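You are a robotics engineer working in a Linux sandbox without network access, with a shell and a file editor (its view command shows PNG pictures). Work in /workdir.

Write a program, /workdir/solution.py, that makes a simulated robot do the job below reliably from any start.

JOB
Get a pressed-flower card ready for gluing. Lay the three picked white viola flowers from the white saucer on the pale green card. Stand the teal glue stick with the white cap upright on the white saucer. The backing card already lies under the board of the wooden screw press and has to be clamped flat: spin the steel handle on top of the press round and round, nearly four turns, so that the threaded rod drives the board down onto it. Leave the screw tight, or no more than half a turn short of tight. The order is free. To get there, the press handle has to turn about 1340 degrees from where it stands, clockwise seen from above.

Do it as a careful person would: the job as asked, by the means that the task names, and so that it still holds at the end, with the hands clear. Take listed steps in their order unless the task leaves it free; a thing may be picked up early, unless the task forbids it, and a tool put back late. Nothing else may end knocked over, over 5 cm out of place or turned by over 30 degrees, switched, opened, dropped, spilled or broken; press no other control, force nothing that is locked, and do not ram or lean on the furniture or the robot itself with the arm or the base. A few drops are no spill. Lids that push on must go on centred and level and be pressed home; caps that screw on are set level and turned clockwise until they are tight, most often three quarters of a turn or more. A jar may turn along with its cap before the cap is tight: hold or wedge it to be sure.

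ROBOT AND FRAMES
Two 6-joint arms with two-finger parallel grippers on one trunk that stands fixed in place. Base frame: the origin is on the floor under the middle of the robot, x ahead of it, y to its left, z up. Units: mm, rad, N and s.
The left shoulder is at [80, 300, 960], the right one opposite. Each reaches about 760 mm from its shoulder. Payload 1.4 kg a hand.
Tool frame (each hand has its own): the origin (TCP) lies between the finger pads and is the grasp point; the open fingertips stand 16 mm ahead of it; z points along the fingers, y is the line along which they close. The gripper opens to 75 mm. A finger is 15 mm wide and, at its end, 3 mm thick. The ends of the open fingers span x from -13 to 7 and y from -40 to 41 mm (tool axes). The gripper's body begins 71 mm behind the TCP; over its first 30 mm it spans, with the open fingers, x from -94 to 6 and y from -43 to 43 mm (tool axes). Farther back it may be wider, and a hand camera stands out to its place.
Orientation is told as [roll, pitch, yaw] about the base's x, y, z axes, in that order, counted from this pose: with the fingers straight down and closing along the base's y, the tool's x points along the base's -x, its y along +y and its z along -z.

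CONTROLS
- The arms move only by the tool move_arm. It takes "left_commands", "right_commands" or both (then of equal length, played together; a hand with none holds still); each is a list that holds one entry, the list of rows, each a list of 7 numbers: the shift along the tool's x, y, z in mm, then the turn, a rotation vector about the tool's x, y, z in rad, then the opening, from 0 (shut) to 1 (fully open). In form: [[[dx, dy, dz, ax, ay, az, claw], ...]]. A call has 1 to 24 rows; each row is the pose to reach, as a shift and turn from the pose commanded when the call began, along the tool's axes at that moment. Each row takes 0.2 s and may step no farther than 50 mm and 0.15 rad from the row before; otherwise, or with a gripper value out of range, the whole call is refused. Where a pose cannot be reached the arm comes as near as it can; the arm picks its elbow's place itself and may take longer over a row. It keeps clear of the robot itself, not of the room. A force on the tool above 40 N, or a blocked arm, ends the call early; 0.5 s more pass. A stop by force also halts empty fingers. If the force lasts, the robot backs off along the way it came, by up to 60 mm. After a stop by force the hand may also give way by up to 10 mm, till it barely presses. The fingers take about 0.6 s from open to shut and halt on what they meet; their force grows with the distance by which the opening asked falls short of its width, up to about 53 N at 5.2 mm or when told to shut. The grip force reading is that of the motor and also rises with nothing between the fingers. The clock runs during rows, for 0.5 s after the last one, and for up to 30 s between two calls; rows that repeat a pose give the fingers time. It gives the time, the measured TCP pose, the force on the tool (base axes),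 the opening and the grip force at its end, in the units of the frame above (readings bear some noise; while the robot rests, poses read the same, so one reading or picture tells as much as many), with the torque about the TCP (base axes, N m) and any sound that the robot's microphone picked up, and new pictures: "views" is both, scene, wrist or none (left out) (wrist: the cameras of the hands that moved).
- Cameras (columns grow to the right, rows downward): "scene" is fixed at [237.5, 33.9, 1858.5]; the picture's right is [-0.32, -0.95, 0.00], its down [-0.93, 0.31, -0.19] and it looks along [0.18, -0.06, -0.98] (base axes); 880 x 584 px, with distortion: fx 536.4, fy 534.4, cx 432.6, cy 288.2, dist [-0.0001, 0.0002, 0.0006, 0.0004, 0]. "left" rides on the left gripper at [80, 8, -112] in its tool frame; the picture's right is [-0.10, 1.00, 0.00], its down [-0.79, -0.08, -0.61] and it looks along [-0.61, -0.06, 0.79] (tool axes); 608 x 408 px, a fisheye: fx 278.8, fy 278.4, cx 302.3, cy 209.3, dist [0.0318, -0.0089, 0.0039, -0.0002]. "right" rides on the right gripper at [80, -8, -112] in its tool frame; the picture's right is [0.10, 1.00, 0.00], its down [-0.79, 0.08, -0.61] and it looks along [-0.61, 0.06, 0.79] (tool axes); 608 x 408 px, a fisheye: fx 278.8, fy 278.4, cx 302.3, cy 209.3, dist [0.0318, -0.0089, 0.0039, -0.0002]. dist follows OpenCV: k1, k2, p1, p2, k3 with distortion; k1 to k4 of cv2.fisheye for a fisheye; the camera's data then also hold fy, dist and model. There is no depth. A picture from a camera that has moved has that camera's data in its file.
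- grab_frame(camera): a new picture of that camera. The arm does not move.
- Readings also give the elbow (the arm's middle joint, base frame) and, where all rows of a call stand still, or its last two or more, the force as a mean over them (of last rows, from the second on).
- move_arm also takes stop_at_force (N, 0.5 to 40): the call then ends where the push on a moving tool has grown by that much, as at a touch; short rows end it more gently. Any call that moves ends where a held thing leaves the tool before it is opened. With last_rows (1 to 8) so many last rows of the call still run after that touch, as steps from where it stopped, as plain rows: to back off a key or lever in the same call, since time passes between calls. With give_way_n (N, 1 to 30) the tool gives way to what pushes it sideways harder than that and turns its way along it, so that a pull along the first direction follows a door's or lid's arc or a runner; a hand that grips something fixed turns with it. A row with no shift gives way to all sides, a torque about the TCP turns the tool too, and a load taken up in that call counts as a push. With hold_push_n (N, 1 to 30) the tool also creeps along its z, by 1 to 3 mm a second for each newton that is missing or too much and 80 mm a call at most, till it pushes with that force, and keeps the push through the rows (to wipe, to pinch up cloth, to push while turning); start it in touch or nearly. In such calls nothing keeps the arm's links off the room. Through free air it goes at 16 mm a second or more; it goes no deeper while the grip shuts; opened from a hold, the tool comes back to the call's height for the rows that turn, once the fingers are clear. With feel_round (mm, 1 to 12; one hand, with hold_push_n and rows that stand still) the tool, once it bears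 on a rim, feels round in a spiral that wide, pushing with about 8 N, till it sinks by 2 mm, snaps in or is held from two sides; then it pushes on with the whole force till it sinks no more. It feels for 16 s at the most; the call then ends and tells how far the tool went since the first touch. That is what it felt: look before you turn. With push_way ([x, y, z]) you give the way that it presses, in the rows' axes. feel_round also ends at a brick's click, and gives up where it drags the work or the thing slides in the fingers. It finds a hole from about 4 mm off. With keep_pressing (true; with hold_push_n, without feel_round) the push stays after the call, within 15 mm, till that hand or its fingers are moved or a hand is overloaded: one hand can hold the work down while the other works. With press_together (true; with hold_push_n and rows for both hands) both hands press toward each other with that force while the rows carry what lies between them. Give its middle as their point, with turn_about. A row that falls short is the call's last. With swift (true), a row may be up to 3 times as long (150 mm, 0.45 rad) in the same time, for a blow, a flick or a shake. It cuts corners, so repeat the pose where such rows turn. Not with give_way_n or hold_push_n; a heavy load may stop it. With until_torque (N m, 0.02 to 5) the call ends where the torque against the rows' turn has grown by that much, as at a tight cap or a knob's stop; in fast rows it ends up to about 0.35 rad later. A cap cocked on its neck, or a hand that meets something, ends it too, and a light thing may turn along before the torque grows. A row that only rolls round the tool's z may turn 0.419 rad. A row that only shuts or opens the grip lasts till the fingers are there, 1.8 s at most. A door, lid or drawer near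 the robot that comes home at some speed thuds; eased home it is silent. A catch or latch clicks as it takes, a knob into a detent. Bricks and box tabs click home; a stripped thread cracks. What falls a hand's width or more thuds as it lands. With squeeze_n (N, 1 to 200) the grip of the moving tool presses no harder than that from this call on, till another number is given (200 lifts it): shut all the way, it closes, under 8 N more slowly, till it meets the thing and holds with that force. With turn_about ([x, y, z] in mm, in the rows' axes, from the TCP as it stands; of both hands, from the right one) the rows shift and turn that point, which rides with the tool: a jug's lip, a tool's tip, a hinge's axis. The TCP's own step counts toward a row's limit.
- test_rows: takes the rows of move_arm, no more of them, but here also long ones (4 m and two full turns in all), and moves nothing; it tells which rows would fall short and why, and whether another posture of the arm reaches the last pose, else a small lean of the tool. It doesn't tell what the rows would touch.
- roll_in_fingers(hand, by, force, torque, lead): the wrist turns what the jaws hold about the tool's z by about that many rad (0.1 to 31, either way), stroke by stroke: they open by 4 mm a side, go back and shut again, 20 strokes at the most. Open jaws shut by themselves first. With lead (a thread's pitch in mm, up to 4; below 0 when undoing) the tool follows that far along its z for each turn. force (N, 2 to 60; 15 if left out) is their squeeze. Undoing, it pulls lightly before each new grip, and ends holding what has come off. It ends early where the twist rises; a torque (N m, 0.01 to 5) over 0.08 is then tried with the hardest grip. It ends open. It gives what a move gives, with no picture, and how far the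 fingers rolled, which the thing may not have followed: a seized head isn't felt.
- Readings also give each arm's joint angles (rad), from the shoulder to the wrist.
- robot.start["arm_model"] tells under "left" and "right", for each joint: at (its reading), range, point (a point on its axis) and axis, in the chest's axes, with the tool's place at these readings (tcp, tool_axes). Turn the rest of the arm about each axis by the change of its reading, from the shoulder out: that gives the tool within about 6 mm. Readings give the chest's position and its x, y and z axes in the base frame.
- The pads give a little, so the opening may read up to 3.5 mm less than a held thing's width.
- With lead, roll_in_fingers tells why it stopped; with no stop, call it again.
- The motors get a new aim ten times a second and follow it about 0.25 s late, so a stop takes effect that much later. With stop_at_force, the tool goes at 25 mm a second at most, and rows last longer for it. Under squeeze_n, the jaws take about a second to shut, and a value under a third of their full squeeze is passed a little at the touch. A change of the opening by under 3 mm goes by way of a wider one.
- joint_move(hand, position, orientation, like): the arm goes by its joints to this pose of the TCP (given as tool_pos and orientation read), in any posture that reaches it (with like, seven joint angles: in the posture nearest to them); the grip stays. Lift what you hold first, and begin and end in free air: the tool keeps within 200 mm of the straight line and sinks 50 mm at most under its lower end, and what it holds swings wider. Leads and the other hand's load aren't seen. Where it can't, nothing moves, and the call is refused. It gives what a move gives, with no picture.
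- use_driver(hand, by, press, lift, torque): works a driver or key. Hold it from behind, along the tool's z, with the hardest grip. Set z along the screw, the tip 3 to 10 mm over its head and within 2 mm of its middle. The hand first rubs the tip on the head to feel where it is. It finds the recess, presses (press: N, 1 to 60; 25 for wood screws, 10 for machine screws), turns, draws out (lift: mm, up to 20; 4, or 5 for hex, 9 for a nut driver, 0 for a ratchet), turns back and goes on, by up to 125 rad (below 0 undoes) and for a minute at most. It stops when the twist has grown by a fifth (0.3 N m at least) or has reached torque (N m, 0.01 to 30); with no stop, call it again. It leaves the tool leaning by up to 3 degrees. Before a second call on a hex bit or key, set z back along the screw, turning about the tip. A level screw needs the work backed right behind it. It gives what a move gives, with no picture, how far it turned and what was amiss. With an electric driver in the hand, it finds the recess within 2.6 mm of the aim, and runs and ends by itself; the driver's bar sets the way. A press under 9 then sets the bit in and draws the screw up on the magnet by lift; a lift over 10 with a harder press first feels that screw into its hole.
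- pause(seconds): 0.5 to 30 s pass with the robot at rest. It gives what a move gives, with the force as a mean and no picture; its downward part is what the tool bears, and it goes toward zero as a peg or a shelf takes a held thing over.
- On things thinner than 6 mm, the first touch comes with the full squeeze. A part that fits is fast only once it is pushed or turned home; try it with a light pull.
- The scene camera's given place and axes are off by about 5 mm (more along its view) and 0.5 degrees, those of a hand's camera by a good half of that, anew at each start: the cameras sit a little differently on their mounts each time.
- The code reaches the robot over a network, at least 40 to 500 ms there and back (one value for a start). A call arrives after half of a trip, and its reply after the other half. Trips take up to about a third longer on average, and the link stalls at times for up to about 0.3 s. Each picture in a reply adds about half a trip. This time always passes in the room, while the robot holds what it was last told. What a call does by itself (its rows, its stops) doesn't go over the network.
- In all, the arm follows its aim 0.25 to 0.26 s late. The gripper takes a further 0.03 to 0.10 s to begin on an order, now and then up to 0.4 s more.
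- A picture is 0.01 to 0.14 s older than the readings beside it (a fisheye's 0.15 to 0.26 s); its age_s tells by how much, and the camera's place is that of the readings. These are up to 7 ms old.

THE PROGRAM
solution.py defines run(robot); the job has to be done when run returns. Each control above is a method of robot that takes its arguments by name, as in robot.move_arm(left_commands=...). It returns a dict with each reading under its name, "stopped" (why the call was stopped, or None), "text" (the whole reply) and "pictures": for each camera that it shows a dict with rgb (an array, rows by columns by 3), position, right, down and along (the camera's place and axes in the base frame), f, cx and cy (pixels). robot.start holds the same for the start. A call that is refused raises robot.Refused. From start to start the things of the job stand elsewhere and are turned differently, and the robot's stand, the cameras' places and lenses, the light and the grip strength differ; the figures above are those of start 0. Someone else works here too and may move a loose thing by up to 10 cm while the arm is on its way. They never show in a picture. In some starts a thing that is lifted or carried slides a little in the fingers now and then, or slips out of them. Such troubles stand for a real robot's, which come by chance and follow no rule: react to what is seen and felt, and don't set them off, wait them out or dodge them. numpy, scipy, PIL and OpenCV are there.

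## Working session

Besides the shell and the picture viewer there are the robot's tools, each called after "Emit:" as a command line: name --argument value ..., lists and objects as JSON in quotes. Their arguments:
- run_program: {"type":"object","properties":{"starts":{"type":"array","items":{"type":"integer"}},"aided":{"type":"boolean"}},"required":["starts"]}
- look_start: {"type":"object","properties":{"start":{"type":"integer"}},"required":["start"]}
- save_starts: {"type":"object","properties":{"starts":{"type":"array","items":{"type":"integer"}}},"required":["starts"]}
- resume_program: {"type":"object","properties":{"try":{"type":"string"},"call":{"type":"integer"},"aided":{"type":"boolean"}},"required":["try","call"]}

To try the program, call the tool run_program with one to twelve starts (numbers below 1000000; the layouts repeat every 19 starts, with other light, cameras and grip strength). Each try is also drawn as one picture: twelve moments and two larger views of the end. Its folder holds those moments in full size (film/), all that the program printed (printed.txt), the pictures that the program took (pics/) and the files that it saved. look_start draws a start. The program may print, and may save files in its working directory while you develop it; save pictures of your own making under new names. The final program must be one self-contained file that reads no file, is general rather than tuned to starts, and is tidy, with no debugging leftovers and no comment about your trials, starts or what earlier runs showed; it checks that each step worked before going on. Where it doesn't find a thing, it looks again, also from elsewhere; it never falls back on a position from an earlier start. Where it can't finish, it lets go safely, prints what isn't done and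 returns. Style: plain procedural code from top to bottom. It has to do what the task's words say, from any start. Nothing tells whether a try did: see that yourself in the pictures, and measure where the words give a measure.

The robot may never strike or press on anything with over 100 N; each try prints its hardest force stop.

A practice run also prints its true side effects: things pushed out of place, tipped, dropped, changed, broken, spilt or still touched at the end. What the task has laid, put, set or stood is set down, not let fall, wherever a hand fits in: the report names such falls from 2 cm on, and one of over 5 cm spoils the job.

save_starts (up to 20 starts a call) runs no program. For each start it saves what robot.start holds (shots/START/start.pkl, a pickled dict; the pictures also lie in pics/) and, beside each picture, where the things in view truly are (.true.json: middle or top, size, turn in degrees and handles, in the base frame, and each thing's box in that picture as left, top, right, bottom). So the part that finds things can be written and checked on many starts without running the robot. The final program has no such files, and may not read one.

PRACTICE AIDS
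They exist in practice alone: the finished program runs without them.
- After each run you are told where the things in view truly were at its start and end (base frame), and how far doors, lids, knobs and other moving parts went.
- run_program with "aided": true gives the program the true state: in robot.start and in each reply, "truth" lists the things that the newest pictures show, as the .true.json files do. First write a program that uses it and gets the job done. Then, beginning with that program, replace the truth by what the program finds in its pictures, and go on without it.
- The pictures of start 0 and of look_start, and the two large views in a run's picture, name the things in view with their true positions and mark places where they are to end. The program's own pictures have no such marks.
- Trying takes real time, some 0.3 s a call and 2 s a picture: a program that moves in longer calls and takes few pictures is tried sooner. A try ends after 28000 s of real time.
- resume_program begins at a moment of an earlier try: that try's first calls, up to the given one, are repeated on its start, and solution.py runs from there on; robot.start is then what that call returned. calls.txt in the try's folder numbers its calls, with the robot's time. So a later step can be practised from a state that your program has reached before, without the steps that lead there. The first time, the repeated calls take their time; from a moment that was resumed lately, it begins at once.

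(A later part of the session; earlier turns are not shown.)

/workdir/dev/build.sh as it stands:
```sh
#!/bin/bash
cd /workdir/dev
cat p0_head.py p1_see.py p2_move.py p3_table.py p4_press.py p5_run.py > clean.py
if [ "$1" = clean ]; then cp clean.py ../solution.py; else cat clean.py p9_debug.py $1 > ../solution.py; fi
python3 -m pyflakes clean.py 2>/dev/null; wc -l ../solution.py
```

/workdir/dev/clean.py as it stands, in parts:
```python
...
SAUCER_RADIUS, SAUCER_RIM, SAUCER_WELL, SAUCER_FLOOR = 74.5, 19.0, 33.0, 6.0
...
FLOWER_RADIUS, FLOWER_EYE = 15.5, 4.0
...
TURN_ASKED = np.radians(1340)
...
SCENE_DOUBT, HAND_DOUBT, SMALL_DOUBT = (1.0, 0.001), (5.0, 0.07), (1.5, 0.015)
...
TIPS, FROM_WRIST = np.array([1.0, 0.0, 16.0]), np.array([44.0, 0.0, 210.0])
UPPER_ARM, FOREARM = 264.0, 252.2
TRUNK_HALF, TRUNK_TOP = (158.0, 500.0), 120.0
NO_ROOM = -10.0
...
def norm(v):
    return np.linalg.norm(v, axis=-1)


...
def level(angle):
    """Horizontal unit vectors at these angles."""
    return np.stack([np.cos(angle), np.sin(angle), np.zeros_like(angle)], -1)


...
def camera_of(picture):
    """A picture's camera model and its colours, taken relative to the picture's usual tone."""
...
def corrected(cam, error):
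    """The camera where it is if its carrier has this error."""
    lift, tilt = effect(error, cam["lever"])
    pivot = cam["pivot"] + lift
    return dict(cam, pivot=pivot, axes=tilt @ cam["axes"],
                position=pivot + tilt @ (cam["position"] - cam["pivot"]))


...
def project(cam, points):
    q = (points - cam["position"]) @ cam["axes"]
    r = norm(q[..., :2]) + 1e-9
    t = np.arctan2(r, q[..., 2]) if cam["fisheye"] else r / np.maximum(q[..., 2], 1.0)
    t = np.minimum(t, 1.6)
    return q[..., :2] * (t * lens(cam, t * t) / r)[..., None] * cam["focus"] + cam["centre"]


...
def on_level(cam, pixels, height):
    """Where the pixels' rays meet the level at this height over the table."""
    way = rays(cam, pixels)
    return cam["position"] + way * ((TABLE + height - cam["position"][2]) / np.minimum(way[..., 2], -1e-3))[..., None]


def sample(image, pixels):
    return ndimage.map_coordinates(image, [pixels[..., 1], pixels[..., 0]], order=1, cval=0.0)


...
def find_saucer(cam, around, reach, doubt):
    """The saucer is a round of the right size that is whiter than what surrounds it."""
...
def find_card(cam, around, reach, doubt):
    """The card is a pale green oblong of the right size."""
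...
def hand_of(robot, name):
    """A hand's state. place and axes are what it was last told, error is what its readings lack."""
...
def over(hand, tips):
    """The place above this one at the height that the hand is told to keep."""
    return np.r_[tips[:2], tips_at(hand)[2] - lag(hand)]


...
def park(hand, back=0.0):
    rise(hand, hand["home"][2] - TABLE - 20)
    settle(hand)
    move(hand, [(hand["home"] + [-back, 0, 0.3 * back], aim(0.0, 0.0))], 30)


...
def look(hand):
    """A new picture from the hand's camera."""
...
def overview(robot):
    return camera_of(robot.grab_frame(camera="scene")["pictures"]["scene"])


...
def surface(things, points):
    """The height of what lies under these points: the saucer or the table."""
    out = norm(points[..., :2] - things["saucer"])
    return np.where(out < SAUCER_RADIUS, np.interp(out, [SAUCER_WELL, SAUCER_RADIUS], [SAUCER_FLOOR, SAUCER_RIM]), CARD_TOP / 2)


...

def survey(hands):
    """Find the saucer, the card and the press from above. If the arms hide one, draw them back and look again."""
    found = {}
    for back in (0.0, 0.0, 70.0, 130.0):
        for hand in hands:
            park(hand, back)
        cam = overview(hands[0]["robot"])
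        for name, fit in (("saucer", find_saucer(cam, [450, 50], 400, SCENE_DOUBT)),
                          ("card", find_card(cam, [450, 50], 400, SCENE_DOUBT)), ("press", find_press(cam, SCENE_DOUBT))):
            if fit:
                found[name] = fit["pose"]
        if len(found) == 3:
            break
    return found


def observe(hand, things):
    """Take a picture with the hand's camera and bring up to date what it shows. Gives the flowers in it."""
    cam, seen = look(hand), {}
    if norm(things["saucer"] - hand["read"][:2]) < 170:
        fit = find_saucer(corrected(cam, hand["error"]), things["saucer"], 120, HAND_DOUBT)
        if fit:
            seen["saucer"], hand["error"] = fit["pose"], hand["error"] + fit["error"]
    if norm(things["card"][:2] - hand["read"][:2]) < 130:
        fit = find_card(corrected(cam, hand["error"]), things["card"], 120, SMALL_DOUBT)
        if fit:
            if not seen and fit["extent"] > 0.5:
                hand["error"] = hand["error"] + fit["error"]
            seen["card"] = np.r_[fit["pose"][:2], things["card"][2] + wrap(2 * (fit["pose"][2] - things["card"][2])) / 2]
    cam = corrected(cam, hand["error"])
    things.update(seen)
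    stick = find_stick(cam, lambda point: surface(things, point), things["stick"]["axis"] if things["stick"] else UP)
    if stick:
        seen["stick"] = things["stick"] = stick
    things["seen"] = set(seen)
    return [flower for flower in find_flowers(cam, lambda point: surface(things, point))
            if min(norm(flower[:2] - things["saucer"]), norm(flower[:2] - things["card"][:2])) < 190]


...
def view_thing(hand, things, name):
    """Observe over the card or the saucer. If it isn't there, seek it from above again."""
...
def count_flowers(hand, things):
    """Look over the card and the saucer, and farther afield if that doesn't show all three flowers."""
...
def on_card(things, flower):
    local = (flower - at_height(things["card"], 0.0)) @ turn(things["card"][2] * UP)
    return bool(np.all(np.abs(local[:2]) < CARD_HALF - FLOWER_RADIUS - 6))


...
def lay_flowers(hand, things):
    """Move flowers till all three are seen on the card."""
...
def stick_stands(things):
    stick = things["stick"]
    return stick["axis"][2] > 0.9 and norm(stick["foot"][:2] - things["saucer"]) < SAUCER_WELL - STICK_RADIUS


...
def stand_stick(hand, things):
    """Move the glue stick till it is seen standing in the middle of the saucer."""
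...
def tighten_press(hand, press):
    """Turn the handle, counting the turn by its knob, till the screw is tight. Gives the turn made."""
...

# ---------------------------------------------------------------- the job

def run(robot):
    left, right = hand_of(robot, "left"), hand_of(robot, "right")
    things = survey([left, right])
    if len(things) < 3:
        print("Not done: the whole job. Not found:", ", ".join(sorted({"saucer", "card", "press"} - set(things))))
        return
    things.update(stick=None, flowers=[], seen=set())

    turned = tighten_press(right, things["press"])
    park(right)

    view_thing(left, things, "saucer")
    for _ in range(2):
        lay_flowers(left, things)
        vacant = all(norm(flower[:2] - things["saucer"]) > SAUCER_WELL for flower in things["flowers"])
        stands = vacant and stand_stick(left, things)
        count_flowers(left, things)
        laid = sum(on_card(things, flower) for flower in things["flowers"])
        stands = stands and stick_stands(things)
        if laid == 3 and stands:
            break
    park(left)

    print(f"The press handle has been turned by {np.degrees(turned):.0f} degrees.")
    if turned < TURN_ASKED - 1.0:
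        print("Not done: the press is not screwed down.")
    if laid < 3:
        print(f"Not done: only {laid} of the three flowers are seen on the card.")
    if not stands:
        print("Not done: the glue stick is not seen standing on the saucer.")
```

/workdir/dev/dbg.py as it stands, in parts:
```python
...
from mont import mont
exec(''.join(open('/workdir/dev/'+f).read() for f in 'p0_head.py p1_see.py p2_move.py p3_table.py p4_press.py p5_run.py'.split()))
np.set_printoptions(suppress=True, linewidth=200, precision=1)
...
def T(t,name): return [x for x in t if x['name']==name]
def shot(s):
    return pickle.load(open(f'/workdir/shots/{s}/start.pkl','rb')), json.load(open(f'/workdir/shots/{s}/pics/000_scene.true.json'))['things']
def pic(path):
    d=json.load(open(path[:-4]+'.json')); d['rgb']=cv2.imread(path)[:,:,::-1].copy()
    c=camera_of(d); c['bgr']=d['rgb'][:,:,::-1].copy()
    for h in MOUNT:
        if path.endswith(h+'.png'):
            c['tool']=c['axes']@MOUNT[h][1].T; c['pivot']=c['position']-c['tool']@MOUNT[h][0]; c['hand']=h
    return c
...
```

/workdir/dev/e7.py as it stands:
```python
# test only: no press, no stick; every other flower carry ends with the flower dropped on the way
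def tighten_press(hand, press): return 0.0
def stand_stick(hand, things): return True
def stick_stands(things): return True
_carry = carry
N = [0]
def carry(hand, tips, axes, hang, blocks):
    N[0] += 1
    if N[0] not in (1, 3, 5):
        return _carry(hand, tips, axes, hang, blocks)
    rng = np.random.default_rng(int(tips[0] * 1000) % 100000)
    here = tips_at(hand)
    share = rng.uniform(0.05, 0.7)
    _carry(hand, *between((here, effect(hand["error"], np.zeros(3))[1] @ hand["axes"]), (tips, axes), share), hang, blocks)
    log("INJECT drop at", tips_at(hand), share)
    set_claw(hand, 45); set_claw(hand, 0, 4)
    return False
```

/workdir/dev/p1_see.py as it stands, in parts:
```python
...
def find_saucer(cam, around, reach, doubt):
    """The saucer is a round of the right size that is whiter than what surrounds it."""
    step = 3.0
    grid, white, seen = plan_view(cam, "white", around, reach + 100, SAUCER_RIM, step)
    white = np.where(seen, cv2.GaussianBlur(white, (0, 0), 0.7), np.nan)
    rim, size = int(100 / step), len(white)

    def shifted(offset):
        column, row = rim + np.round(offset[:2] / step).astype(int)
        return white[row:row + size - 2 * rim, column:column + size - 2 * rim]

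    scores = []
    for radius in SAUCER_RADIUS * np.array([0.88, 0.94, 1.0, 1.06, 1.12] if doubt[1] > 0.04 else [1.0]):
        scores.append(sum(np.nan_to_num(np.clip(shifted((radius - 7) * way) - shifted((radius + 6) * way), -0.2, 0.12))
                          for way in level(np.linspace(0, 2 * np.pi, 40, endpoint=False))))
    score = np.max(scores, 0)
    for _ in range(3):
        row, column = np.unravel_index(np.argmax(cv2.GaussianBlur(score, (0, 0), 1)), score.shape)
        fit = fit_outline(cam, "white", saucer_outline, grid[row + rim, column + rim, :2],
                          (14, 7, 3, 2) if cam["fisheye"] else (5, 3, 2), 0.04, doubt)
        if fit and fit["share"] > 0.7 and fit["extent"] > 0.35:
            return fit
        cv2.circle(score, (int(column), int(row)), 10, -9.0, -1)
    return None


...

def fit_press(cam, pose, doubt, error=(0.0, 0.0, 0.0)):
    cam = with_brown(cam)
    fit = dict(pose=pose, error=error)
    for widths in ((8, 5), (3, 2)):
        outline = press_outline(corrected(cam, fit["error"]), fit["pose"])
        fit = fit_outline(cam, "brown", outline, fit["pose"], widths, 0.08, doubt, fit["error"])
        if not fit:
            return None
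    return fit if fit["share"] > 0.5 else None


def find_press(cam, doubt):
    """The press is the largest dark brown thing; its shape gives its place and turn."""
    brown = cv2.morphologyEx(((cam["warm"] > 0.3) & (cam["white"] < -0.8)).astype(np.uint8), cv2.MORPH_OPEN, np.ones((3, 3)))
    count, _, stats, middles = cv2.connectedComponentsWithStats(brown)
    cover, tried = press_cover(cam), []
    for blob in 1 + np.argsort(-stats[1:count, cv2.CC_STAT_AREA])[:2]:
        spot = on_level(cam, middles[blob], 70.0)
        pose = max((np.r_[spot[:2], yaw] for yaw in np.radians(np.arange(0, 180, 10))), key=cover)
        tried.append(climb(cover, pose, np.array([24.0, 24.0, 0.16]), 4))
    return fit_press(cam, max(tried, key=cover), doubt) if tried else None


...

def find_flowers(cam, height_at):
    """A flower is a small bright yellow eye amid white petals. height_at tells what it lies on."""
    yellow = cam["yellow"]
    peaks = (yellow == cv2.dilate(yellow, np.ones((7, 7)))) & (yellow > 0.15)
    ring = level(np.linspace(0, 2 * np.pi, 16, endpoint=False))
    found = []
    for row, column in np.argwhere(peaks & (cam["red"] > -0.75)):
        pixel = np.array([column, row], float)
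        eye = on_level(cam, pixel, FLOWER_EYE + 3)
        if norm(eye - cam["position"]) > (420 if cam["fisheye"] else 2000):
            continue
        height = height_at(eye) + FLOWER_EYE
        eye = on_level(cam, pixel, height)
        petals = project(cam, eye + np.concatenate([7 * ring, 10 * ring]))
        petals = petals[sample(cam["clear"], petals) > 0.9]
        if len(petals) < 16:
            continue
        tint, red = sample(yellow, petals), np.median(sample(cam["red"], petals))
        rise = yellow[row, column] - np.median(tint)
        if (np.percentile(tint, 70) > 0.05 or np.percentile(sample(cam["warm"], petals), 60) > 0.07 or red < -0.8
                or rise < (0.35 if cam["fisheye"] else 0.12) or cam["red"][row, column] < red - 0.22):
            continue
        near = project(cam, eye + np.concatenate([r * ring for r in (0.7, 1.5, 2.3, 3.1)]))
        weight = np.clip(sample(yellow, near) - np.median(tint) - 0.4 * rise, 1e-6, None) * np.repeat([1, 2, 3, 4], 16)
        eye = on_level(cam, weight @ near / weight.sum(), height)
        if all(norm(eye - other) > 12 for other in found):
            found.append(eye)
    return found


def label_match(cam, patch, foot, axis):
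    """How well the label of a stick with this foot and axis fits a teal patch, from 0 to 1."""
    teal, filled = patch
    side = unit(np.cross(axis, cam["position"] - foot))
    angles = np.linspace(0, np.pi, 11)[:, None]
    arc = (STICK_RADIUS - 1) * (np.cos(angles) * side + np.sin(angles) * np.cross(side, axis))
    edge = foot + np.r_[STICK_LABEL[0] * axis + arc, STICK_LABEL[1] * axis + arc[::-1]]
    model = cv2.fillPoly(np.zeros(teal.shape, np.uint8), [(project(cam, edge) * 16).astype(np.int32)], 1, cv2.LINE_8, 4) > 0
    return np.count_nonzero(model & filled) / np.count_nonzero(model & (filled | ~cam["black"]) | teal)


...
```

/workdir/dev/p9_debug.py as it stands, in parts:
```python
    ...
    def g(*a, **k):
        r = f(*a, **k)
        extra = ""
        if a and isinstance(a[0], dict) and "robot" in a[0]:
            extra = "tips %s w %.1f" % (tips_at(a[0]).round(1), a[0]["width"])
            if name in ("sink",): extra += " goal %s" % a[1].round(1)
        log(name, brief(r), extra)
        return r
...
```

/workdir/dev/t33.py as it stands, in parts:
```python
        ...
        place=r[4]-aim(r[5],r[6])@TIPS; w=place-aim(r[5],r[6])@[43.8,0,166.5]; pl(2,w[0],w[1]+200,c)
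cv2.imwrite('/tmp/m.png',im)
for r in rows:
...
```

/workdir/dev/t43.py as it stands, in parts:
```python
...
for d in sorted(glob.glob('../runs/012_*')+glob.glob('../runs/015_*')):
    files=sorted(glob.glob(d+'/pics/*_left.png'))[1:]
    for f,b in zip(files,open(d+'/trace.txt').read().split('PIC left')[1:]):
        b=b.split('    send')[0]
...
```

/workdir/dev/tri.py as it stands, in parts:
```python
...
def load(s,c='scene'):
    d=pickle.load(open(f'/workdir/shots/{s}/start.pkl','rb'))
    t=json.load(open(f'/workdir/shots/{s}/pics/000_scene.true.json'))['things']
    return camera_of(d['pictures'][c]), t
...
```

```bash
cd /workdir/dev && cat > t45.py <<'E'
exec(open('dbg.py').read())
import re
crops=[]
for d in sys.argv[1:]:
    tr=open(d+'/trace.txt').read()
    blocks=tr.split('PIC left')[1:]; files=sorted(glob.glob(d+'/pics/*_left.png'))[1:]
    err=np.zeros(3); n=0
    for f,b in zip(files,blocks):
        b=b.split('    send')[0]
        ups=[np.array(eval(m[0])) for m in re.findall(r'true picked viola flower (\[.*?\]) \S+ (\S+)',b) if float(m[1])>120]
        if not ups: continue
        n+=1
        if n%4: continue
        c=pic(f); tj=f[:-4]+'.true.json'
        for u in ups[:1]:
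            p=project(corrected(c,np.array([-10,.09,.09]) if 'start6' in d else np.zeros(3)),u+[0,-10,0]*np.array('start6' in d))
            im=cv2.getRectSubPix(c['bgr'],(90,90),tuple(map(float,p))); im=cv2.resize(im,None,fx=2,fy=2,interpolation=cv2.INTER_CUBIC)
            cv2.putText(im,f[-12:-9],(2,12),0,0.45,(0,0,255)); crops.append(im)
crops=crops[:21]; crops+=[crops[0]*0]*(-len(crops)%7)
cv2.imwrite('/tmp/m.png',np.vstack([np.hstack(crops[i:i+7]) for i in range(0,len(crops),7)]))
E
python3 t45.py ../runs/018_start6 ../runs/018_start12; grep -h "true picked" ../runs/018_start{5,9,16}/trace.txt | awk '$10>100' | wc -l
```

```text
10
```

View /tmp/m.png

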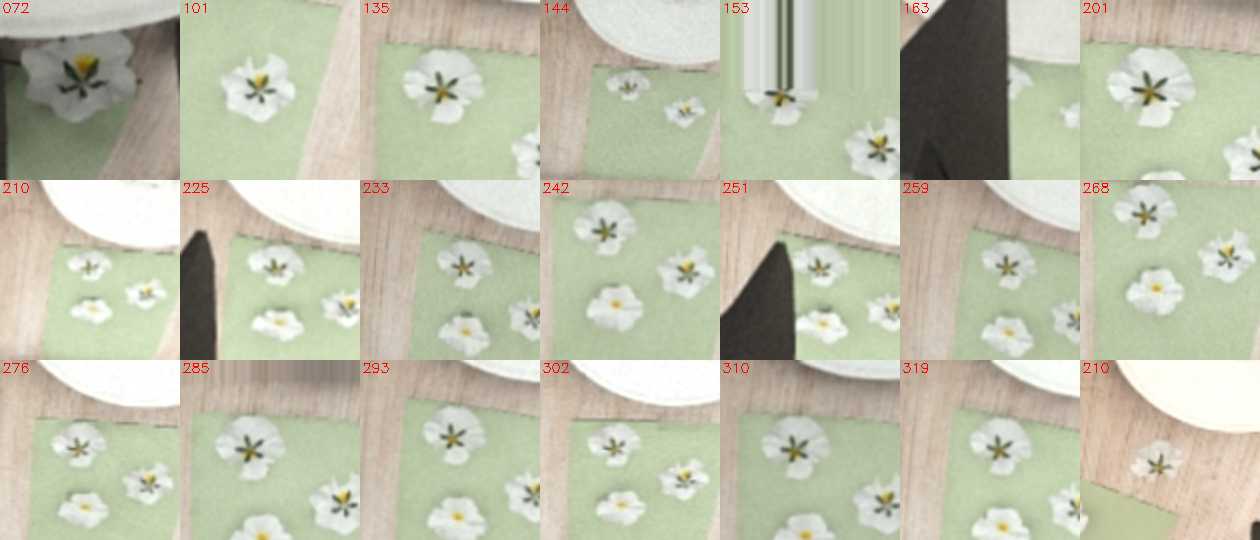

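```bash
cd /workdir/dev && cat > t46.py <<'E'
exec(open('dbg.py').read())
import re
from multiprocessing import Pool
ring = level(np.linspace(0, 2 * np.pi, 16, endpoint=False))
def work(d):
    tr=open(d+'/trace.txt').read()
    mount=np.array(eval(re.findall(r'mount_error \[(.*?)\]',tr)[-1]))
    blocks=tr.split('PIC left')[1:]; files=sorted(glob.glob(d+'/pics/*_left.png'))[1:]
    sau=np.array(eval(re.findall(r"find_saucer \{'pose': \[(.*?)\]",tr)[0])); card=np.array(eval(re.findall(r"find_card \{'pose': \[(.*?)\]",tr)[0])); err=np.zeros(3); out=[]; known={}
    for f,b in list(zip(files,blocks)):
        b=b.split('    send')[0]
        m=re.search(r"find_saucer \{'pose': \[(.*?)\], 'error': \[(.*?)\]",b)
        if m: sau=np.array(eval(m[1])); err=np.array(eval(m[2]))+(err if int(d[8:11])>15 else 0)
        m=re.search(r"find_card \{'pose': \[(.*?)\], 'error': \[(.*?)\].*'extent': (.*?)\}",b)
        if m and 'find_saucer {' not in b and float(m[3])>0.5 and int(d[8:11])>=15: err=err+np.array(eval(m[2]))
        tf=[(np.array(eval(m[0])),float(m[1])) for m in re.findall(r'true picked viola flower (\[.*?\]) \S+ (\S+)',b)]
        c=pic(f); c['position']=c['position']+c['tool']@mount; c['lever']=c['tool']@FROM_WRIST; cam=corrected(c,err)
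        yellow=cv2.GaussianBlur(cam['yellow'],(0,0),1.5)
        peaks=(yellow==cv2.dilate(yellow,np.ones((9,9))))&(yellow>0.1)
        for row,column in np.argwhere(peaks):
            pixel=np.array([column,row],float); eye=on_level(cam,pixel,7)
            if norm(eye-cam['position'])>420 or min(norm(eye[:2]-sau),norm(eye[:2]-card[:2]))>190: continue
            eye=on_level(cam,pixel,surface(dict(saucer=sau),eye)+4)
            pet=project(cam,eye+np.concatenate([8.5*ring,11*ring])); pet=pet[sample(cam['clear'],pet)>0.9]
            if len(pet)<16: continue
            tint=sample(cam['yellow'],pet); red=np.median(sample(cam['red'],pet))
            if np.percentile(tint,60)>0.08: continue
            core=project(cam,eye+np.concatenate([r*ring for r in (1,2.5,4)]))
            near=min([(norm(eye[:2]-t[0][:2]),t[1],t[0][2]) for t in tf],default=(99,0,0))
            out.append((f,column,row,near[0],near[1],near[2],np.percentile(tint,70),np.percentile(sample(cam['warm'],pet),60),red,sample(cam['yellow'],core).mean()-np.median(tint),sample(cam['red'],core).mean()-red,(sample(cam['yellow'],core)-sample(cam['warm'],core)).mean(),norm(eye-cam['position']),cam['yellow'][row,column]-np.median(tint)))
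    return out
if __name__=='__main__':
    with Pool(2) as p: res=sum(p.map(work,sorted(glob.glob('../runs/018_*')+glob.glob('../runs/017_*')+glob.glob('../runs/015_*'))),[])
    pickle.dump(res,open('feat.pkl','wb'))
E
time python3 t46.py; cat > t47.py <<'E'
import pickle,numpy as np
np.set_printoptions(precision=2,suppress=True,linewidth=200)
res=pickle.load(open('feat.pkl','rb')); X=np.array([r[1:] for r in res])
names='tint70 warm60 red corerise coredark green dist peak'.split()
true=X[:,2]<24
for lab,m in (('up',true&(X[:,3]<60)&(X[:,4]<790)),('down',true&(X[:,3]>120)&(X[:,4]<790)),('false',(X[:,2]>=45))):
    print(lab,m.sum())
    for i,n in enumerate(names): print('   ',n.ljust(9),np.percentile(X[m,5+i],[1,5,25,50,75,95,99]))
ok=(X[:,5]<0.06)&(X[:,6]<0.07)&(X[:,7]>-0.8)&(X[:,8]>0.18)
for lab,m in (('up',true&(X[:,3]<60)),('down',true&(X[:,3]>120)),('false',(X[:,2]>=45))): print(lab,(ok&m).sum(),m.sum())
for i in np.nonzero(ok&(X[:,2]>=45))[0][:25]: print(res[i][0][8:],X[i])
E
python3 t47.py
```

```text
up 1295
    tint70    [-0.11 -0.1  -0.08 -0.07 -0.05 -0.02  0.01]
    warm60    [-0.12 -0.1  -0.08 -0.07 -0.05 -0.03  0.01]
    red       [-0.45 -0.25 -0.02  0.02  0.06  0.12  0.17]
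    corerise  [0.14 0.22 0.33 0.48 0.59 0.73 0.84]
    coredark  [-0.35 -0.08 -0.04 -0.02 -0.    0.03  0.04]
    green     [-0.11 -0.09 -0.06 -0.04 -0.03 -0.01 -0.  ]
    dist      [116.07 128.93 179.85 253.31 306.52 373.21 400.92]
    peak      [0.26 0.35 0.59 1.04 1.39 1.81 2.  ]
down 164
    tint70    [-0.08 -0.07 -0.06 -0.05 -0.04 -0.03 -0.02]
    warm60    [-0.08 -0.08 -0.06 -0.06 -0.05 -0.05 -0.02]
    red       [-0.41 -0.1  -0.05 -0.03  0.    0.03  0.04]
    corerise  [0.18 0.19 0.26 0.31 0.37 0.45 0.57]
    coredark  [-0.44 -0.42 -0.32 -0.27 -0.18 -0.07 -0.03]
    green     [-0.07 -0.04 -0.02 -0.01 -0.    0.    0.  ]
    dist      [145.92 186.16 291.46 324.37 351.55 394.85 411.87]
    peak      [0.27 0.33 0.44 0.55 0.7  0.93 1.35]
false 679
    tint70    [-0.06  0.01  0.04  0.04  0.05  0.07  0.09]
    warm60    [-0.07  0.03  0.06  0.08  0.1   0.14  0.16]
    red       [-0.48 -0.32 -0.01  0.02  0.06  0.12  0.16]
    corerise  [0.01 0.02 0.13 0.15 0.17 0.24 0.95]
    coredark  [-0.69 -0.44 -0.36 -0.34 -0.31 -0.02  0.07]
    green     [-0.22 -0.2  -0.18 -0.16 -0.14 -0.04 -0.02]
    dist      [ 62.21 139.82 206.64 268.45 322.68 367.57 396.8 ]
    peak      [0.05 0.08 0.19 0.2  0.22 0.39 1.61]
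up 1272 1296
down 161 164
false 47 679
015_start1150/pics/138_left.png [303.   184.    57.96   2.   806.    -0.06  -0.07  -0.12   0.9    0.05  -0.15 216.25   1.57]
015_start1150/pics/180_left.png [304.   182.    57.33   2.   800.    -0.04  -0.04  -0.28   0.51  -0.11  -0.1  221.47   0.83]
015_start25/pics/137_left.png [307.   175.    56.54   1.   806.    -0.06  -0.07  -0.15   0.95   0.07  -0.11 208.17   1.69]
015_start25/pics/147_left.png [532.    96.   107.79   0.   765.     0.04   0.07   0.04   0.19  -0.33  -0.18 158.95   0.23]
015_start25/pics/217_left.png [457.     9.   111.29   0.   764.     0.04   0.06   0.05   0.18  -0.34  -0.18 275.34   0.24]
015_start25/pics/253_left.png [459.    10.   111.18   0.   764.     0.04   0.06   0.05   0.18  -0.34  -0.18 274.8    0.23]
015_start25/pics/264_left.png [458.     9.   111.17   0.   764.     0.04   0.07   0.05   0.18  -0.34  -0.18 275.32   0.22]
015_start25/pics/401_left.png [458.    11.   112.32   0.   764.     0.04   0.06   0.05   0.18  -0.34  -0.18 275.65   0.24]
015_start443/pics/209_left.png [304.   189.    90.52   3.   798.    -0.04  -0.05  -0.49   0.28  -0.09  -0.05 242.32   0.4 ]
015_start443/pics/284_left.png [306.   192.    57.87   2.   805.    -0.08  -0.08  -0.23   0.86   0.04  -0.14 205.02   1.5 ]
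015_start6/pics/183_left.png [311.   180.   106.02   1.   804.     0.02   0.02  -0.43   0.4   -0.08  -0.11 260.67   0.6 ]
015_start6/pics/232_left.png [531.   100.   109.67   0.   764.     0.04   0.05   0.03   0.18  -0.33  -0.16 160.05   0.21]
015_start6/pics/262_left.png [311.   181.    58.47   2.   807.    -0.09  -0.09  -0.16   0.89   0.06  -0.13 206.27   1.62]
017_start1/pics/040_left.png [305.   186.    52.5    3.   804.    -0.05  -0.05  -0.38   0.83  -0.02  -0.11 207.78   1.43]
017_start1/pics/084_left.png [310.   192.    80.78   2.   805.    -0.01  -0.03  -0.35   0.61  -0.09  -0.08 242.97   0.98]
017_start1/pics/128_left.png [309.   190.    86.22   0.   764.     0.05   0.04  -0.26   0.74  -0.07  -0.14 283.59   1.02]
017_start1/pics/213_left.png [511.   109.   188.09   0.   764.     0.04   0.05   0.02   0.19  -0.36  -0.18 183.56   0.24]
017_start1/pics/233_left.png [490.   151.   187.38   0.   764.     0.04   0.06   0.02   0.19  -0.36  -0.18 220.97   0.23]
017_start1/pics/285_left.png [304.   185.    89.09   0.   811.     0.04   0.01  -0.3    0.85  -0.    -0.17 243.21   1.41]
017_start13/pics/206_left.png [563.    27.   119.94   0.   764.     0.03   0.07  -0.42   0.22  -0.19  -0.2  207.13   0.27]
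017_start25/pics/039_left.png [478.    63.   100.51   1.   806.     0.04   0.05   0.05   0.18  -0.35  -0.18 188.47   0.24]
017_start25/pics/039_left.png [307.   175.    56.27   1.   806.    -0.06  -0.07  -0.16   0.95   0.07  -0.11 208.27   1.72]
017_start25/pics/050_left.png [527.   102.   105.51   1.   764.     0.05   0.07   0.02   0.18  -0.34  -0.19 158.31   0.23]
017_start25/pics/058_left.png [456.    12.   107.55   0.   764.     0.04   0.06   0.05   0.18  -0.34  -0.18 268.94   0.24]
017_start25/pics/130_left.png [311.   174.    53.3    0.   764.    -0.03  -0.04  -0.34   0.72   0.    -0.09 210.08   1.28]
real	0m9.967s
user	0m17.606s
sys	0m0.547s
```

```bash
cd /workdir/dev && cp p1_see.py old/p1_see_v14.py && python3 - <<'E'
s=open('p1_see.py').read()
a=s.index('def find_flowers('); b=s.index('def label_match(')
s=s[:a]+'''def find_flowers(cam, height_at):
    """A flower is a yellow eye or, face down, a green calyx amid white petals. height_at tells what it lies on."""
    hue = cv2.GaussianBlur(cam["yellow"] - 2 * (cam["warm"] - cam["yellow"]), (0, 0), 1.5)
    ring = level(np.linspace(0, 2 * np.pi, 16, endpoint=False))
    peaks = np.argwhere((hue == cv2.dilate(hue, np.ones((9, 9)))) & (hue > 0.06))
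    found = []
    for pixel in peaks[np.argsort(-hue[tuple(peaks.T)]), ::-1].astype(float):
        eye = on_level(cam, pixel, FLOWER_EYE + 3)
        if norm(eye - cam["position"]) > 420:
            continue
        height = height_at(eye) + FLOWER_EYE
        eye = on_level(cam, pixel, height)
        petals = project(cam, eye + np.concatenate([8.5 * ring, 11 * ring]))
        petals = petals[sample(cam["clear"], petals) > 0.9]
        if (len(petals) < 16 or np.percentile(sample(cam["yellow"], petals), 70) > 0.05
                or np.percentile(sample(cam["warm"], petals), 60) > 0.07 or np.median(sample(cam["red"], petals)) < -0.8):
            continue
        core = project(cam, eye + np.concatenate([r * ring for r in (1.0, 2.5, 4.0)]))
        rise = sample(hue, core) - np.median(sample(hue, petals))
        weight = np.clip(rise - 0.4 * rise.max(), 1e-6, None) * np.repeat([1.0, 2.5, 4.0], len(ring))
        eye = on_level(cam, weight @ core / weight.sum(), height)
        if rise.mean() > 0.11 and all(norm(eye - other) > 14 for other in found):
            found.append(eye)
    return found


'''+s[b:]
open('p1_see.py','w').write(s)
E
cat > t48.py <<'E'
exec(open('dbg.py').read())
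import re
from multiprocessing import Pool
new=find_flowers
s=open('old/p1_see_v14.py').read(); exec(s[s.index('def find_flowers('):s.index('def label_match(')]); old=find_flowers
def work(d):
    tr=open(d+'/trace.txt').read(); aided='true picked' in tr
    mount=np.array(eval(re.findall(r'mount_error \[(.*?)\]',tr)[-1]))
    blocks=tr.split('PIC left')[1:]; files=sorted(glob.glob(d+'/pics/*_left.png'))[1:]
    sau=np.array(eval(re.findall(r"find_saucer \{'pose': \[(.*?)\]",tr)[0])); card=np.array(eval(re.findall(r"find_card \{'pose': \[(.*?)\]",tr)[0])); err=np.zeros(3); out=[]
    for f,b in list(zip(files,blocks)):
        b=b.split('    send')[0]
        m=re.search(r"find_saucer \{'pose': \[(.*?)\], 'error': \[(.*?)\]",b)
        if m: sau=np.array(eval(m[1])); err=np.array(eval(m[2]))+(err if int(d[8:11])>15 else 0)
        m=re.search(r"find_card \{'pose': \[(.*?)\], 'error': \[(.*?)\].*'extent': (.*?)\}",b)
        if m and 'find_saucer {' not in b and float(m[3])>0.5 and int(d[8:11])>=15: err=err+np.array(eval(m[2]))
        tf=[(np.array(eval(m[0])),float(m[1])) for m in re.findall(r'true picked viola flower (\[.*?\]) \S+ (\S+)',b)]
        c=pic(f); c['position']=c['position']+c['tool']@mount; c['lever']=c['tool']@FROM_WRIST*(int(d[8:11])>=15); cam=corrected(c,err)
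        A,B=([x for x in g(cam,lambda p: surface(dict(saucer=sau),p)) if min(norm(x[:2]-sau),norm(x[:2]-card[:2]))<190] for g in (old,new))
        held=lambda x: norm(project(cam,x)-[305,185])<22
        def tru(x):
            return min([(norm(x[:2]-t[0][:2]).round(),t[1]) for t in tf],default=(-1,0))
        for x in A:
            dd=min([norm(x-y) for y in B],default=99)
            if not held(x): out.append(('both' if dd<8 else 'lost',f,project(cam,x).round(),dd,tru(x),norm(x-cam['position']).round()))
        for y in B:
            if min([norm(x-y) for x in A],default=99)>=8 and not held(y): out.append(('new',f,project(cam,y).round(),0,tru(y),norm(y-cam['position']).round()))
    return out
if __name__=='__main__':
    with Pool(2) as p: res=sum(p.map(work,sorted(glob.glob('../runs/01[135678]_*'))),[])
    both=np.array([r[3] for r in res if r[0]=='both']); print('both',len(both),np.percentile(both,[50,90,99,100]))
    for k in ('lost','new'):
        rs=[r for r in res if r[0]==k]; print(k,len(rs),'near truth',sum(0<=r[4][0]<25 for r in rs),'of them down',sum(0<=r[4][0]<25 and r[4][1]>120 for r in rs))
        rs=[r for r in rs if not(k=='new' and 0<=r[4][0]<25)]
        crops=[]
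        for r in rs[::max(1,len(rs)//28)][:28]:
            im=cv2.resize(cv2.getRectSubPix(cv2.imread(r[1]),(45,45),tuple(map(float,r[2]))),None,fx=2,fy=2); cv2.putText(im,'%d'%r[5],(1,10),0,0.35,(0,0,255)); crops.append(im)
        crops+=[np.zeros((90,90,3),np.uint8)]*(28-len(crops))
        cv2.imwrite('/tmp/%s.png'%k,np.vstack([np.hstack(crops[:14]),np.hstack(crops[14:])]))
    cv2.imwrite('/tmp/m.png',np.vstack([cv2.imread('/tmp/lost.png'),np.full((8,1260,3),255,np.uint8),cv2.imread('/tmp/new.png')]))
E
time python3 t48.py
```

```text
both 2519 [0.2 0.4 0.7 2.1]
lost 15 near truth 8 of them down 0
new 272 near truth 216 of them down 107
real	0m31.581s
user	0m56.832s
sys	0m0.968s
```

View /tmp/m.png

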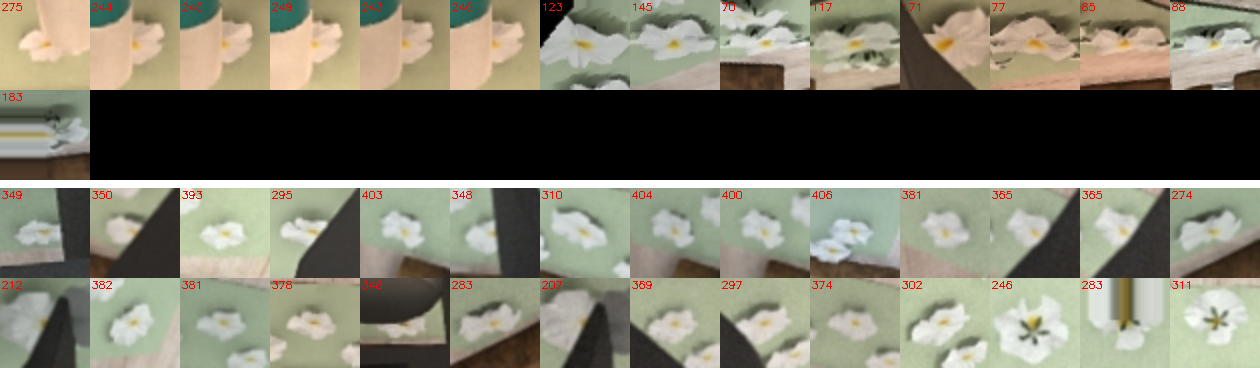

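```bash
cd /workdir/runs && for n in find_press refind_press; do cat 01[0135]_*/trace.txt | grep " $n {" | sed "s/.*'share': \([0-9.]*\).*/\1/" | sort -n | awk -v n=$n '{a[NR]=$1}END{print n,NR,a[1],a[2],a[3],a[int(NR/4)],a[int(NR/2)],a[NR]}'; cat 01[0135]_*/trace.txt | grep -c " $n None"; done; cd ../dev; cat > t49.py <<'E'
exec(open('dbg.py').read().replace("return fit if fit[\"share\"] > 0.5 else None","return fit"))
src=open('p1_see.py').read(); exec(src[src.index('def fit_press('):src.index('def find_press(')].replace('fit["share"] > 0.5','True'))
rng=np.random.default_rng(0); good=[];bad=[]
for f in sorted(glob.glob('../runs/01[135]_*/pics/00[5-9]_scene.png')):
    c=pic(f); fit=find_press(c,SCENE_DOUBT); good.append(fit['share'])
    for k in range(4):
        p=fit['pose']+np.r_[rng.uniform(40,200)*level(np.array(rng.uniform(0,7)))[:2],rng.uniform(-1.5,1.5)]
        b=fit_press(c,p,SCENE_DOUBT); bad.append(b['share'] if b else 0)
print(np.round(np.sort(good),2).tolist()); print(np.round(np.sort(bad)[-12:],2).tolist())
E
python3 t49.py
```

```text
find_press 30 0.55 0.56 0.61 0.66 0.77 0.97
0
refind_press 220 0.84 0.84 0.84 0.89 0.91 0.98
0
[0.56, 0.61, 0.61, 0.61, 0.64, 0.66, 0.68, 0.7, 0.73, 0.74, 0.75, 0.75, 0.77, 0.78, 0.8, 0.82, 0.86, 0.87, 0.87, 0.87, 0.9, 0.92, 0.93, 0.97]
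[0.12, 0.12, 0.12, 0.15, 0.17, 0.22, 0.24, 0.26, 0.26, 0.27, 0.28, 0.29]
```

```bash
cd /workdir/dev && sed -i 's/return fit if fit\["share"\] > 0.5 else None/return fit if fit["share"] > 0.4 else None/' p1_see.py && grep -c '> 0.4 else None' p1_see.py && mkdir -p old/v15 && cp p*.py old/v15/ && ./build.sh e7.py
```

```text
1
1264 ../solution.py
```

Emit:
run_program --starts '[6,12,10]' --aided true

```text
start 6: the program ran to its end; ended at 296 s after 216 calls; force stops 0; side effects: none; picture: runs/019_start6/film.png
truly, at the start (base frame, mm): picked viola flower middle [336.0, 202.0, 769.0], turned 135.0 degrees; green mount board top [480.0, 64.0, 761.0], turned 134.0 degrees; picked viola flower middle [343.0, 159.0, 769.0], turned 135.0 degrees; picked viola flower middle [378.0, 194.0, 769.0], turned 135.0 degrees; glue stick middle [311.0, 42.0, 802.0], turned 135.0 degrees; saucer middle [354.0, 184.0, 770.0], turned 135.0 degrees; press handle middle [613.0, -103.0, 981.0], turned to 1080.0 degrees (shut 0.0, open 2520.0); pencil with a grey lead middle [383.0, 424.0, 833.0], turned -87.0 degrees; pencil with a brown lead middle [369.0, 425.0, 834.0], turned -121.0 degrees; eight-b graphite pencil middle [351.0, 434.0, 842.0], turned -95.0 degrees; pencil with a green lead middle [416.0, 440.0, 838.0], turned 18.0 degrees; charcoal pencil middle [344.0, 440.0, 847.0], turned 57.0 degrees; pencil with a violet lead middle [425.0, 456.0, 842.0], turned -23.0 degrees; pencil with a yellow lead middle [361.0, 447.0, 821.0], turned -99.0 degrees; pencil with a slate grey lead middle [345.0, 453.0, 844.0], turned -122.0 degrees; four-b graphite pencil middle [337.0, 453.0, 844.0], turned -159.0 degrees
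truly, at the end (base frame, mm): picked viola flower middle [520.0, 52.0, 764.0], turned -97.0 degrees; green mount board top [479.0, 63.0, 761.0], turned 134.0 degrees; picked viola flower middle [468.0, 50.0, 764.0], turned -111.0 degrees; picked viola flower middle [456.0, 104.0, 764.0], turned 107.0 degrees; glue stick middle [311.0, 42.0, 802.0], turned 135.0 degrees; saucer middle [353.0, 186.0, 770.0], turned 136.0 degrees; press handle middle [613.0, -103.0, 981.0], turned to 1080.0 degrees (shut 0.0, open 2520.0); pencil with a grey lead middle [383.0, 424.0, 833.0], turned -87.0 degrees; pencil with a brown lead middle [369.0, 425.0, 834.0], turned -121.0 degrees; eight-b graphite pencil middle [351.0, 434.0, 842.0], turned -95.0 degrees; pencil with a green lead middle [416.0, 440.0, 838.0], turned 18.0 degrees; pencil with a violet lead middle [425.0, 456.0, 842.0], turned -23.0 degrees; pencil with a sky blue lead middle [428.0, 464.0, 843.0], turned -4.0 degrees; two-b graphite pencil middle [334.0, 469.0, 847.0], turned 1.0 degrees; pencil with a yellow lead middle [361.0, 447.0, 821.0], turned -99.0 degrees; pencil with a light blue lead middle [414.0, 474.0, 827.0], turned 32.0 degrees
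truly, parts that move: press handle turns from 0 (shut) to 2520 (open) degrees: 1080 at the start, 1080 to 1080 on the way, 1080 at the end; press platen slides from 0 (shut) to 70 (open) mm: 30 at the start, 30 to 30 on the way, 30 at the end
The press handle has been turned by 0 degrees.
Not done: the press is not screwed down.

start 12: the program ran to its end; ended at 343 s after 216 calls; force stops 0; side effects: none; picture: runs/019_start12/film.png
truly, at the start (base frame, mm): picked viola flower middle [336.0, 202.0, 769.0], turned 135.0 degrees; green mount board top [426.0, -6.0, 761.0], turned -155.0 degrees; picked viola flower middle [343.0, 159.0, 769.0], turned 135.0 degrees; picked viola flower middle [378.0, 194.0, 769.0], turned 135.0 degrees; glue stick middle [311.0, 42.0, 802.0], turned 135.0 degrees; saucer middle [354.0, 184.0, 770.0], turned 135.0 degrees; press handle middle [613.0, -103.0, 981.0], turned to 1080.0 degrees (shut 0.0, open 2520.0); pencil with a grey lead middle [383.0, 424.0, 833.0], turned -87.0 degrees; pencil with a brown lead middle [369.0, 425.0, 834.0], turned -121.0 degrees; pencil with a green lead middle [416.0, 440.0, 838.0], turned 18.0 degrees; eight-b graphite pencil middle [351.0, 434.0, 842.0], turned -95.0 degrees; charcoal pencil middle [344.0, 440.0, 847.0], turned 57.0 degrees; pencil with a violet lead middle [425.0, 456.0, 842.0], turned -23.0 degrees; pencil with a slate grey lead middle [345.0, 453.0, 844.0], turned -122.0 degrees; pencil with a yellow lead middle [361.0, 447.0, 821.0], turned -99.0 degrees; four-b graphite pencil middle [337.0, 453.0, 844.0], turned -159.0 degrees
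truly, at the end (base frame, mm): picked viola flower middle [450.0, 32.0, 764.0], turned -169.0 degrees; green mount board top [424.0, -4.0, 761.0], turned -155.0 degrees; picked viola flower middle [398.0, -41.0, 764.0], turned 131.0 degrees; picked viola flower middle [410.0, 15.0, 764.0], turned 109.0 degrees; glue stick middle [311.0, 42.0, 802.0], turned 135.0 degrees; saucer middle [354.0, 184.0, 770.0], turned 135.0 degrees; press handle middle [613.0, -103.0, 981.0], turned to 1080.0 degrees (shut 0.0, open 2520.0); pencil with a grey lead middle [383.0, 424.0, 833.0], turned -87.0 degrees; charcoal pencil middle [344.0, 440.0, 847.0], turned 57.0 degrees; pencil with a brown lead middle [369.0, 425.0, 834.0], turned -121.0 degrees; eight-b graphite pencil middle [351.0, 434.0, 842.0], turned -95.0 degrees; pencil with a green lead middle [416.0, 440.0, 838.0], turned 18.0 degrees; pencil with a violet lead middle [425.0, 456.0, 842.0], turned -23.0 degrees; pencil with a slate grey lead middle [345.0, 453.0, 844.0], turned -122.0 degrees; four-b graphite pencil middle [337.0, 453.0, 844.0], turned -159.0 degrees; pencil with a sky blue lead middle [428.0, 464.0, 843.0], turned -4.0 degrees
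truly, parts that move: press handle turns from 0 (shut) to 2520 (open) degrees: 1080 at the start, 1080 to 1080 on the way, 1080 at the end; press platen slides from 0 (shut) to 70 (open) mm: 30 at the start, 30 to 30 on the way, 30 at the end
The press handle has been turned by 0 degrees.
Not done: the press is not screwed down.

start 10: the program ran to its end; ended at 303 s after 218 calls; force stops 0; side effects: none; picture: runs/019_start10/film.png
truly, at the start (base frame, mm): picked viola flower middle [371.0, 166.0, 769.0], turned 135.0 degrees; green mount board top [491.0, 7.0, 761.0], turned 33.0 degrees; picked viola flower middle [378.0, 124.0, 769.0], turned 135.0 degrees; picked viola flower middle [414.0, 159.0, 769.0], turned 135.0 degrees; glue stick middle [346.0, 7.0, 802.0], turned 135.0 degrees; saucer middle [389.0, 148.0, 770.0], turned 135.0 degrees; press handle middle [648.0, -139.0, 981.0], turned to 1080.0 degrees (shut 0.0, open 2520.0); pencil with a brown lead middle [404.0, 390.0, 834.0], turned -121.0 degrees; pencil with a grey lead middle [418.0, 389.0, 833.0], turned -87.0 degrees; eight-b graphite pencil middle [387.0, 398.0, 842.0], turned -95.0 degrees; charcoal pencil middle [379.0, 405.0, 847.0], turned 57.0 degrees; pencil with a green lead middle [452.0, 405.0, 838.0], turned 18.0 degrees; four-b graphite pencil middle [372.0, 417.0, 844.0], turned -159.0 degrees; pencil with a slate grey lead middle [380.0, 418.0, 844.0], turned -122.0 degrees; pencil with a yellow lead middle [397.0, 412.0, 821.0], turned -99.0 degrees; ebony graphite pencil middle [370.0, 425.0, 850.0], turned -171.0 degrees
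truly, at the end (base frame, mm): picked viola flower middle [499.0, 0.0, 764.0], turned 112.0 degrees; green mount board top [496.0, 13.0, 761.0], turned 33.0 degrees; picked viola flower middle [453.0, 0.0, 764.0], turned -164.0 degrees; picked viola flower middle [519.0, 48.0, 764.0], turned 114.0 degrees; glue stick middle [346.0, 7.0, 802.0], turned 135.0 degrees; saucer middle [390.0, 148.0, 770.0], turned 135.0 degrees; press handle middle [648.0, -139.0, 981.0], turned to 1080.0 degrees (shut 0.0, open 2520.0); charcoal pencil middle [379.0, 405.0, 847.0], turned 57.0 degrees; eight-b graphite pencil middle [387.0, 398.0, 842.0], turned -95.0 degrees; pencil with a brown lead middle [404.0, 390.0, 834.0], turned -121.0 degrees; pencil with a grey lead middle [418.0, 389.0, 833.0], turned -87.0 degrees; four-b graphite pencil middle [372.0, 417.0, 844.0], turned -159.0 degrees; pencil with a slate grey lead middle [380.0, 418.0, 844.0], turned -122.0 degrees; ebony graphite pencil middle [370.0, 425.0, 850.0], turned -171.0 degrees; pencil with a green lead middle [452.0, 405.0, 838.0], turned 18.0 degrees; pencil with a violet lead middle [461.0, 421.0, 842.0], turned -23.0 degrees
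truly, parts that move: press handle turns from 0 (shut) to 2520 (open) degrees: 1080 at the start, 1080 to 1080 on the way, 1080 at the end; press platen slides from 0 (shut) to 70 (open) mm: 30 at the start, 30 to 30 on the way, 30 at the end
The press handle has been turned by 0 degrees.
Not done: the press is not screwed down.
```

```bash
cd /workdir/dev && python3 - <<'E'
def sub(f,a,b):
    s=open(f).read(); assert s.count(a)==1,(f,a,s.count(a)); open(f,'w').write(s.replace(a,b))
s=open('p3_table.py').read()
a=s.index('def survey('); b=s.index('def observe(')
s=s[:a]+'''def survey(hands):
    """Find the saucer, the card and the press from above. Failing that, draw the arms back, then use their cameras."""
    found = {}
    for back, by_hand in ((0.0, False), (0.0, False), (70.0, False), (130.0, False), (0.0, True), (130.0, True)):
        for hand in hands:
            park(hand, back)
        doubt = HAND_DOUBT if by_hand else SCENE_DOUBT
        for cam in [look(hand) for hand in hands] if by_hand else [overview(hands[0]["robot"])]:
            fits = dict(saucer=find_saucer(cam, REACH_MIDDLE, REACH_HALF, doubt),
                        card=find_card(cam, REACH_MIDDLE, REACH_HALF, doubt), press=find_press(cam, doubt))
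            found.update({name: fit["pose"] for name, fit in fits.items() if fit and name not in found})
        if len(found) == 3:
            break
    return found


'''+s[b:]
open('p3_table.py','w').write(s)
sub('p0_head.py','''TRUNK_HALF, TRUNK_TOP''','''REACH_MIDDLE, REACH_HALF = (450.0, 50.0), 400.0
TRUNK_HALF, TRUNK_TOP''')
open('p5_run.py','w').write('''

# ---------------------------------------------------------------- the job

def arrange_table(hand, things):
    """Lay the flowers, stand the stick and look it all over. Gives the flowers on the card and whether the stick stands."""
    things.update(stick=None, flowers=[], seen=set())
    view_thing(hand, things, "saucer")
    for _ in range(2):
        lay_flowers(hand, things)
        vacant = all(norm(flower[:2] - things["saucer"]) > SAUCER_WELL for flower in things["flowers"])
        stands = vacant and stand_stick(hand, things)
        count_flowers(hand, things)
        laid = sum(on_card(things, flower) for flower in things["flowers"])
        stands = stands and stick_stands(things)
        if laid == 3 and stands:
            break
    return laid, stands


def run(robot):
    left, right = hand_of(robot, "left"), hand_of(robot, "right")
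    things = survey([left, right])
    missing = [name for name in ("saucer", "card", "press") if name not in things]
    if missing:
        print("Not found:", ", ".join(missing))

    turned = 0.0 if "press" in missing else tighten_press(right, things["press"])
    park(right)
    laid, stands = (0, False) if missing else arrange_table(left, things)
    park(left)

    print(f"The press handle has been turned by {np.degrees(turned):.0f} degrees.")
    if turned < TURN_ASKED - 1.0:
        print("Not done: the press is not screwed down.")
    if laid < 3:
        print(f"Not done: only {laid} of the three flowers are seen on the card.")
    if not stands:
        print("Not done: the glue stick is not seen standing on the saucer.")
''')
E
cat > t50.py <<'E'
exec(open('dbg.py').read())
from multiprocessing import Pool
def work(s):
    st,t=shot(s); sau=np.array(T(t,'saucer')[0]['centre'][:2]); c=T(t,'green mount board')[0]; card=np.array(c.get('top',c.get('centre'))[:2])
    out='%2d'%s; t0=time.time()
    for h in ('left','right'):
        cam=camera_of(st['pictures'][h]); cam['pivot']=np.array(st[h+'_tool_pos'],float)
        for n,f,tr in (('s',find_saucer(cam,REACH_MIDDLE,REACH_HALF,HAND_DOUBT),sau),('c',find_card(cam,REACH_MIDDLE,REACH_HALF,HAND_DOUBT),card),('p',find_press(cam,HAND_DOUBT),sau+[268,-297])):
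            out+=' %s%s:%s'%(h[0],n,'  - ' if not f else '%4.0f'%norm(f['pose'][:2]-tr))
    return out+' %.1fs'%(time.time()-t0)
if __name__=='__main__':
    with Pool(2) as p: print('\n'.join(p.map(work,range(12))))
E
python3 t50.py
cat > unused.py <<'E'
import ast,collections
src=open('clean.py').read(); tree=ast.parse(src)
uses=collections.Counter(n.id for n in ast.walk(tree) if isinstance(n,ast.Name) and isinstance(n.ctx,ast.Load))
for n in tree.body:
    names=[n.name] if isinstance(n,ast.FunctionDef) else [x.id for t in n.targets for x in ast.walk(t) if isinstance(x,ast.Name)] if isinstance(n,ast.Assign) else []
    for x in names:
        if not uses[x]: print('unused',x)
    if isinstance(n,ast.FunctionDef):
        loads={x.id for x in ast.walk(n) if isinstance(x,ast.Name) and isinstance(x.ctx,ast.Load)}
        for x in {x.id for x in ast.walk(n) if isinstance(x,ast.Name) and isinstance(x.ctx,ast.Store)}|{a.arg for a in n.args.args}:
            if x not in loads and x!='_': print('unused local',n.name,x)
print('longest line',max(map(len,src.split('\n'))), sum(len(l)>125 for l in src.split('\n')))
E
./build.sh; python3 unused.py
```

```text
 0 ls:   6 lc:   9 lp:  16 rs:  -  rc:  17 rp:  16 1.3s
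 1 ls:   8 lc:  26 lp:  38 rs:  -  rc:   8 rp:  -  1.2s
 2 ls:   3 lc:   2 lp:   2 rs:  -  rc:  24 rp:  20 1.2s
 3 ls:   4 lc:  12 lp:  -  rs:  -  rc:  11 rp:   6 1.2s
 4 ls:   8 lc:   7 lp:  14 rs:  -  rc:   1 rp:  -  1.1s
 5 ls:   9 lc:  15 lp:  -  rs:  -  rc:  11 rp:   8 1.1s
 6 ls:   6 lc:   7 lp:  -  rs:  -  rc:   9 rp:   7 1.2s
 7 ls:   6 lc:  17 lp:  28 rs:  -  rc:  25 rp:  -  1.1s
 8 ls:   5 lc:   9 lp:  -  rs:  -  rc:  19 rp:  17 1.1s
 9 ls:   4 lc:   5 lp:  13 rs:  -  rc:  12 rp:  -  1.2s
10 ls:   7 lc:  12 lp:  -  rs:  -  rc:  11 rp:  -  1.1s
11 ls:   4 lc:   5 lp:   7 rs:  -  rc:  16 rp:  15 1.2s
1253 ../solution.py
unused run
longest line 132 12
```

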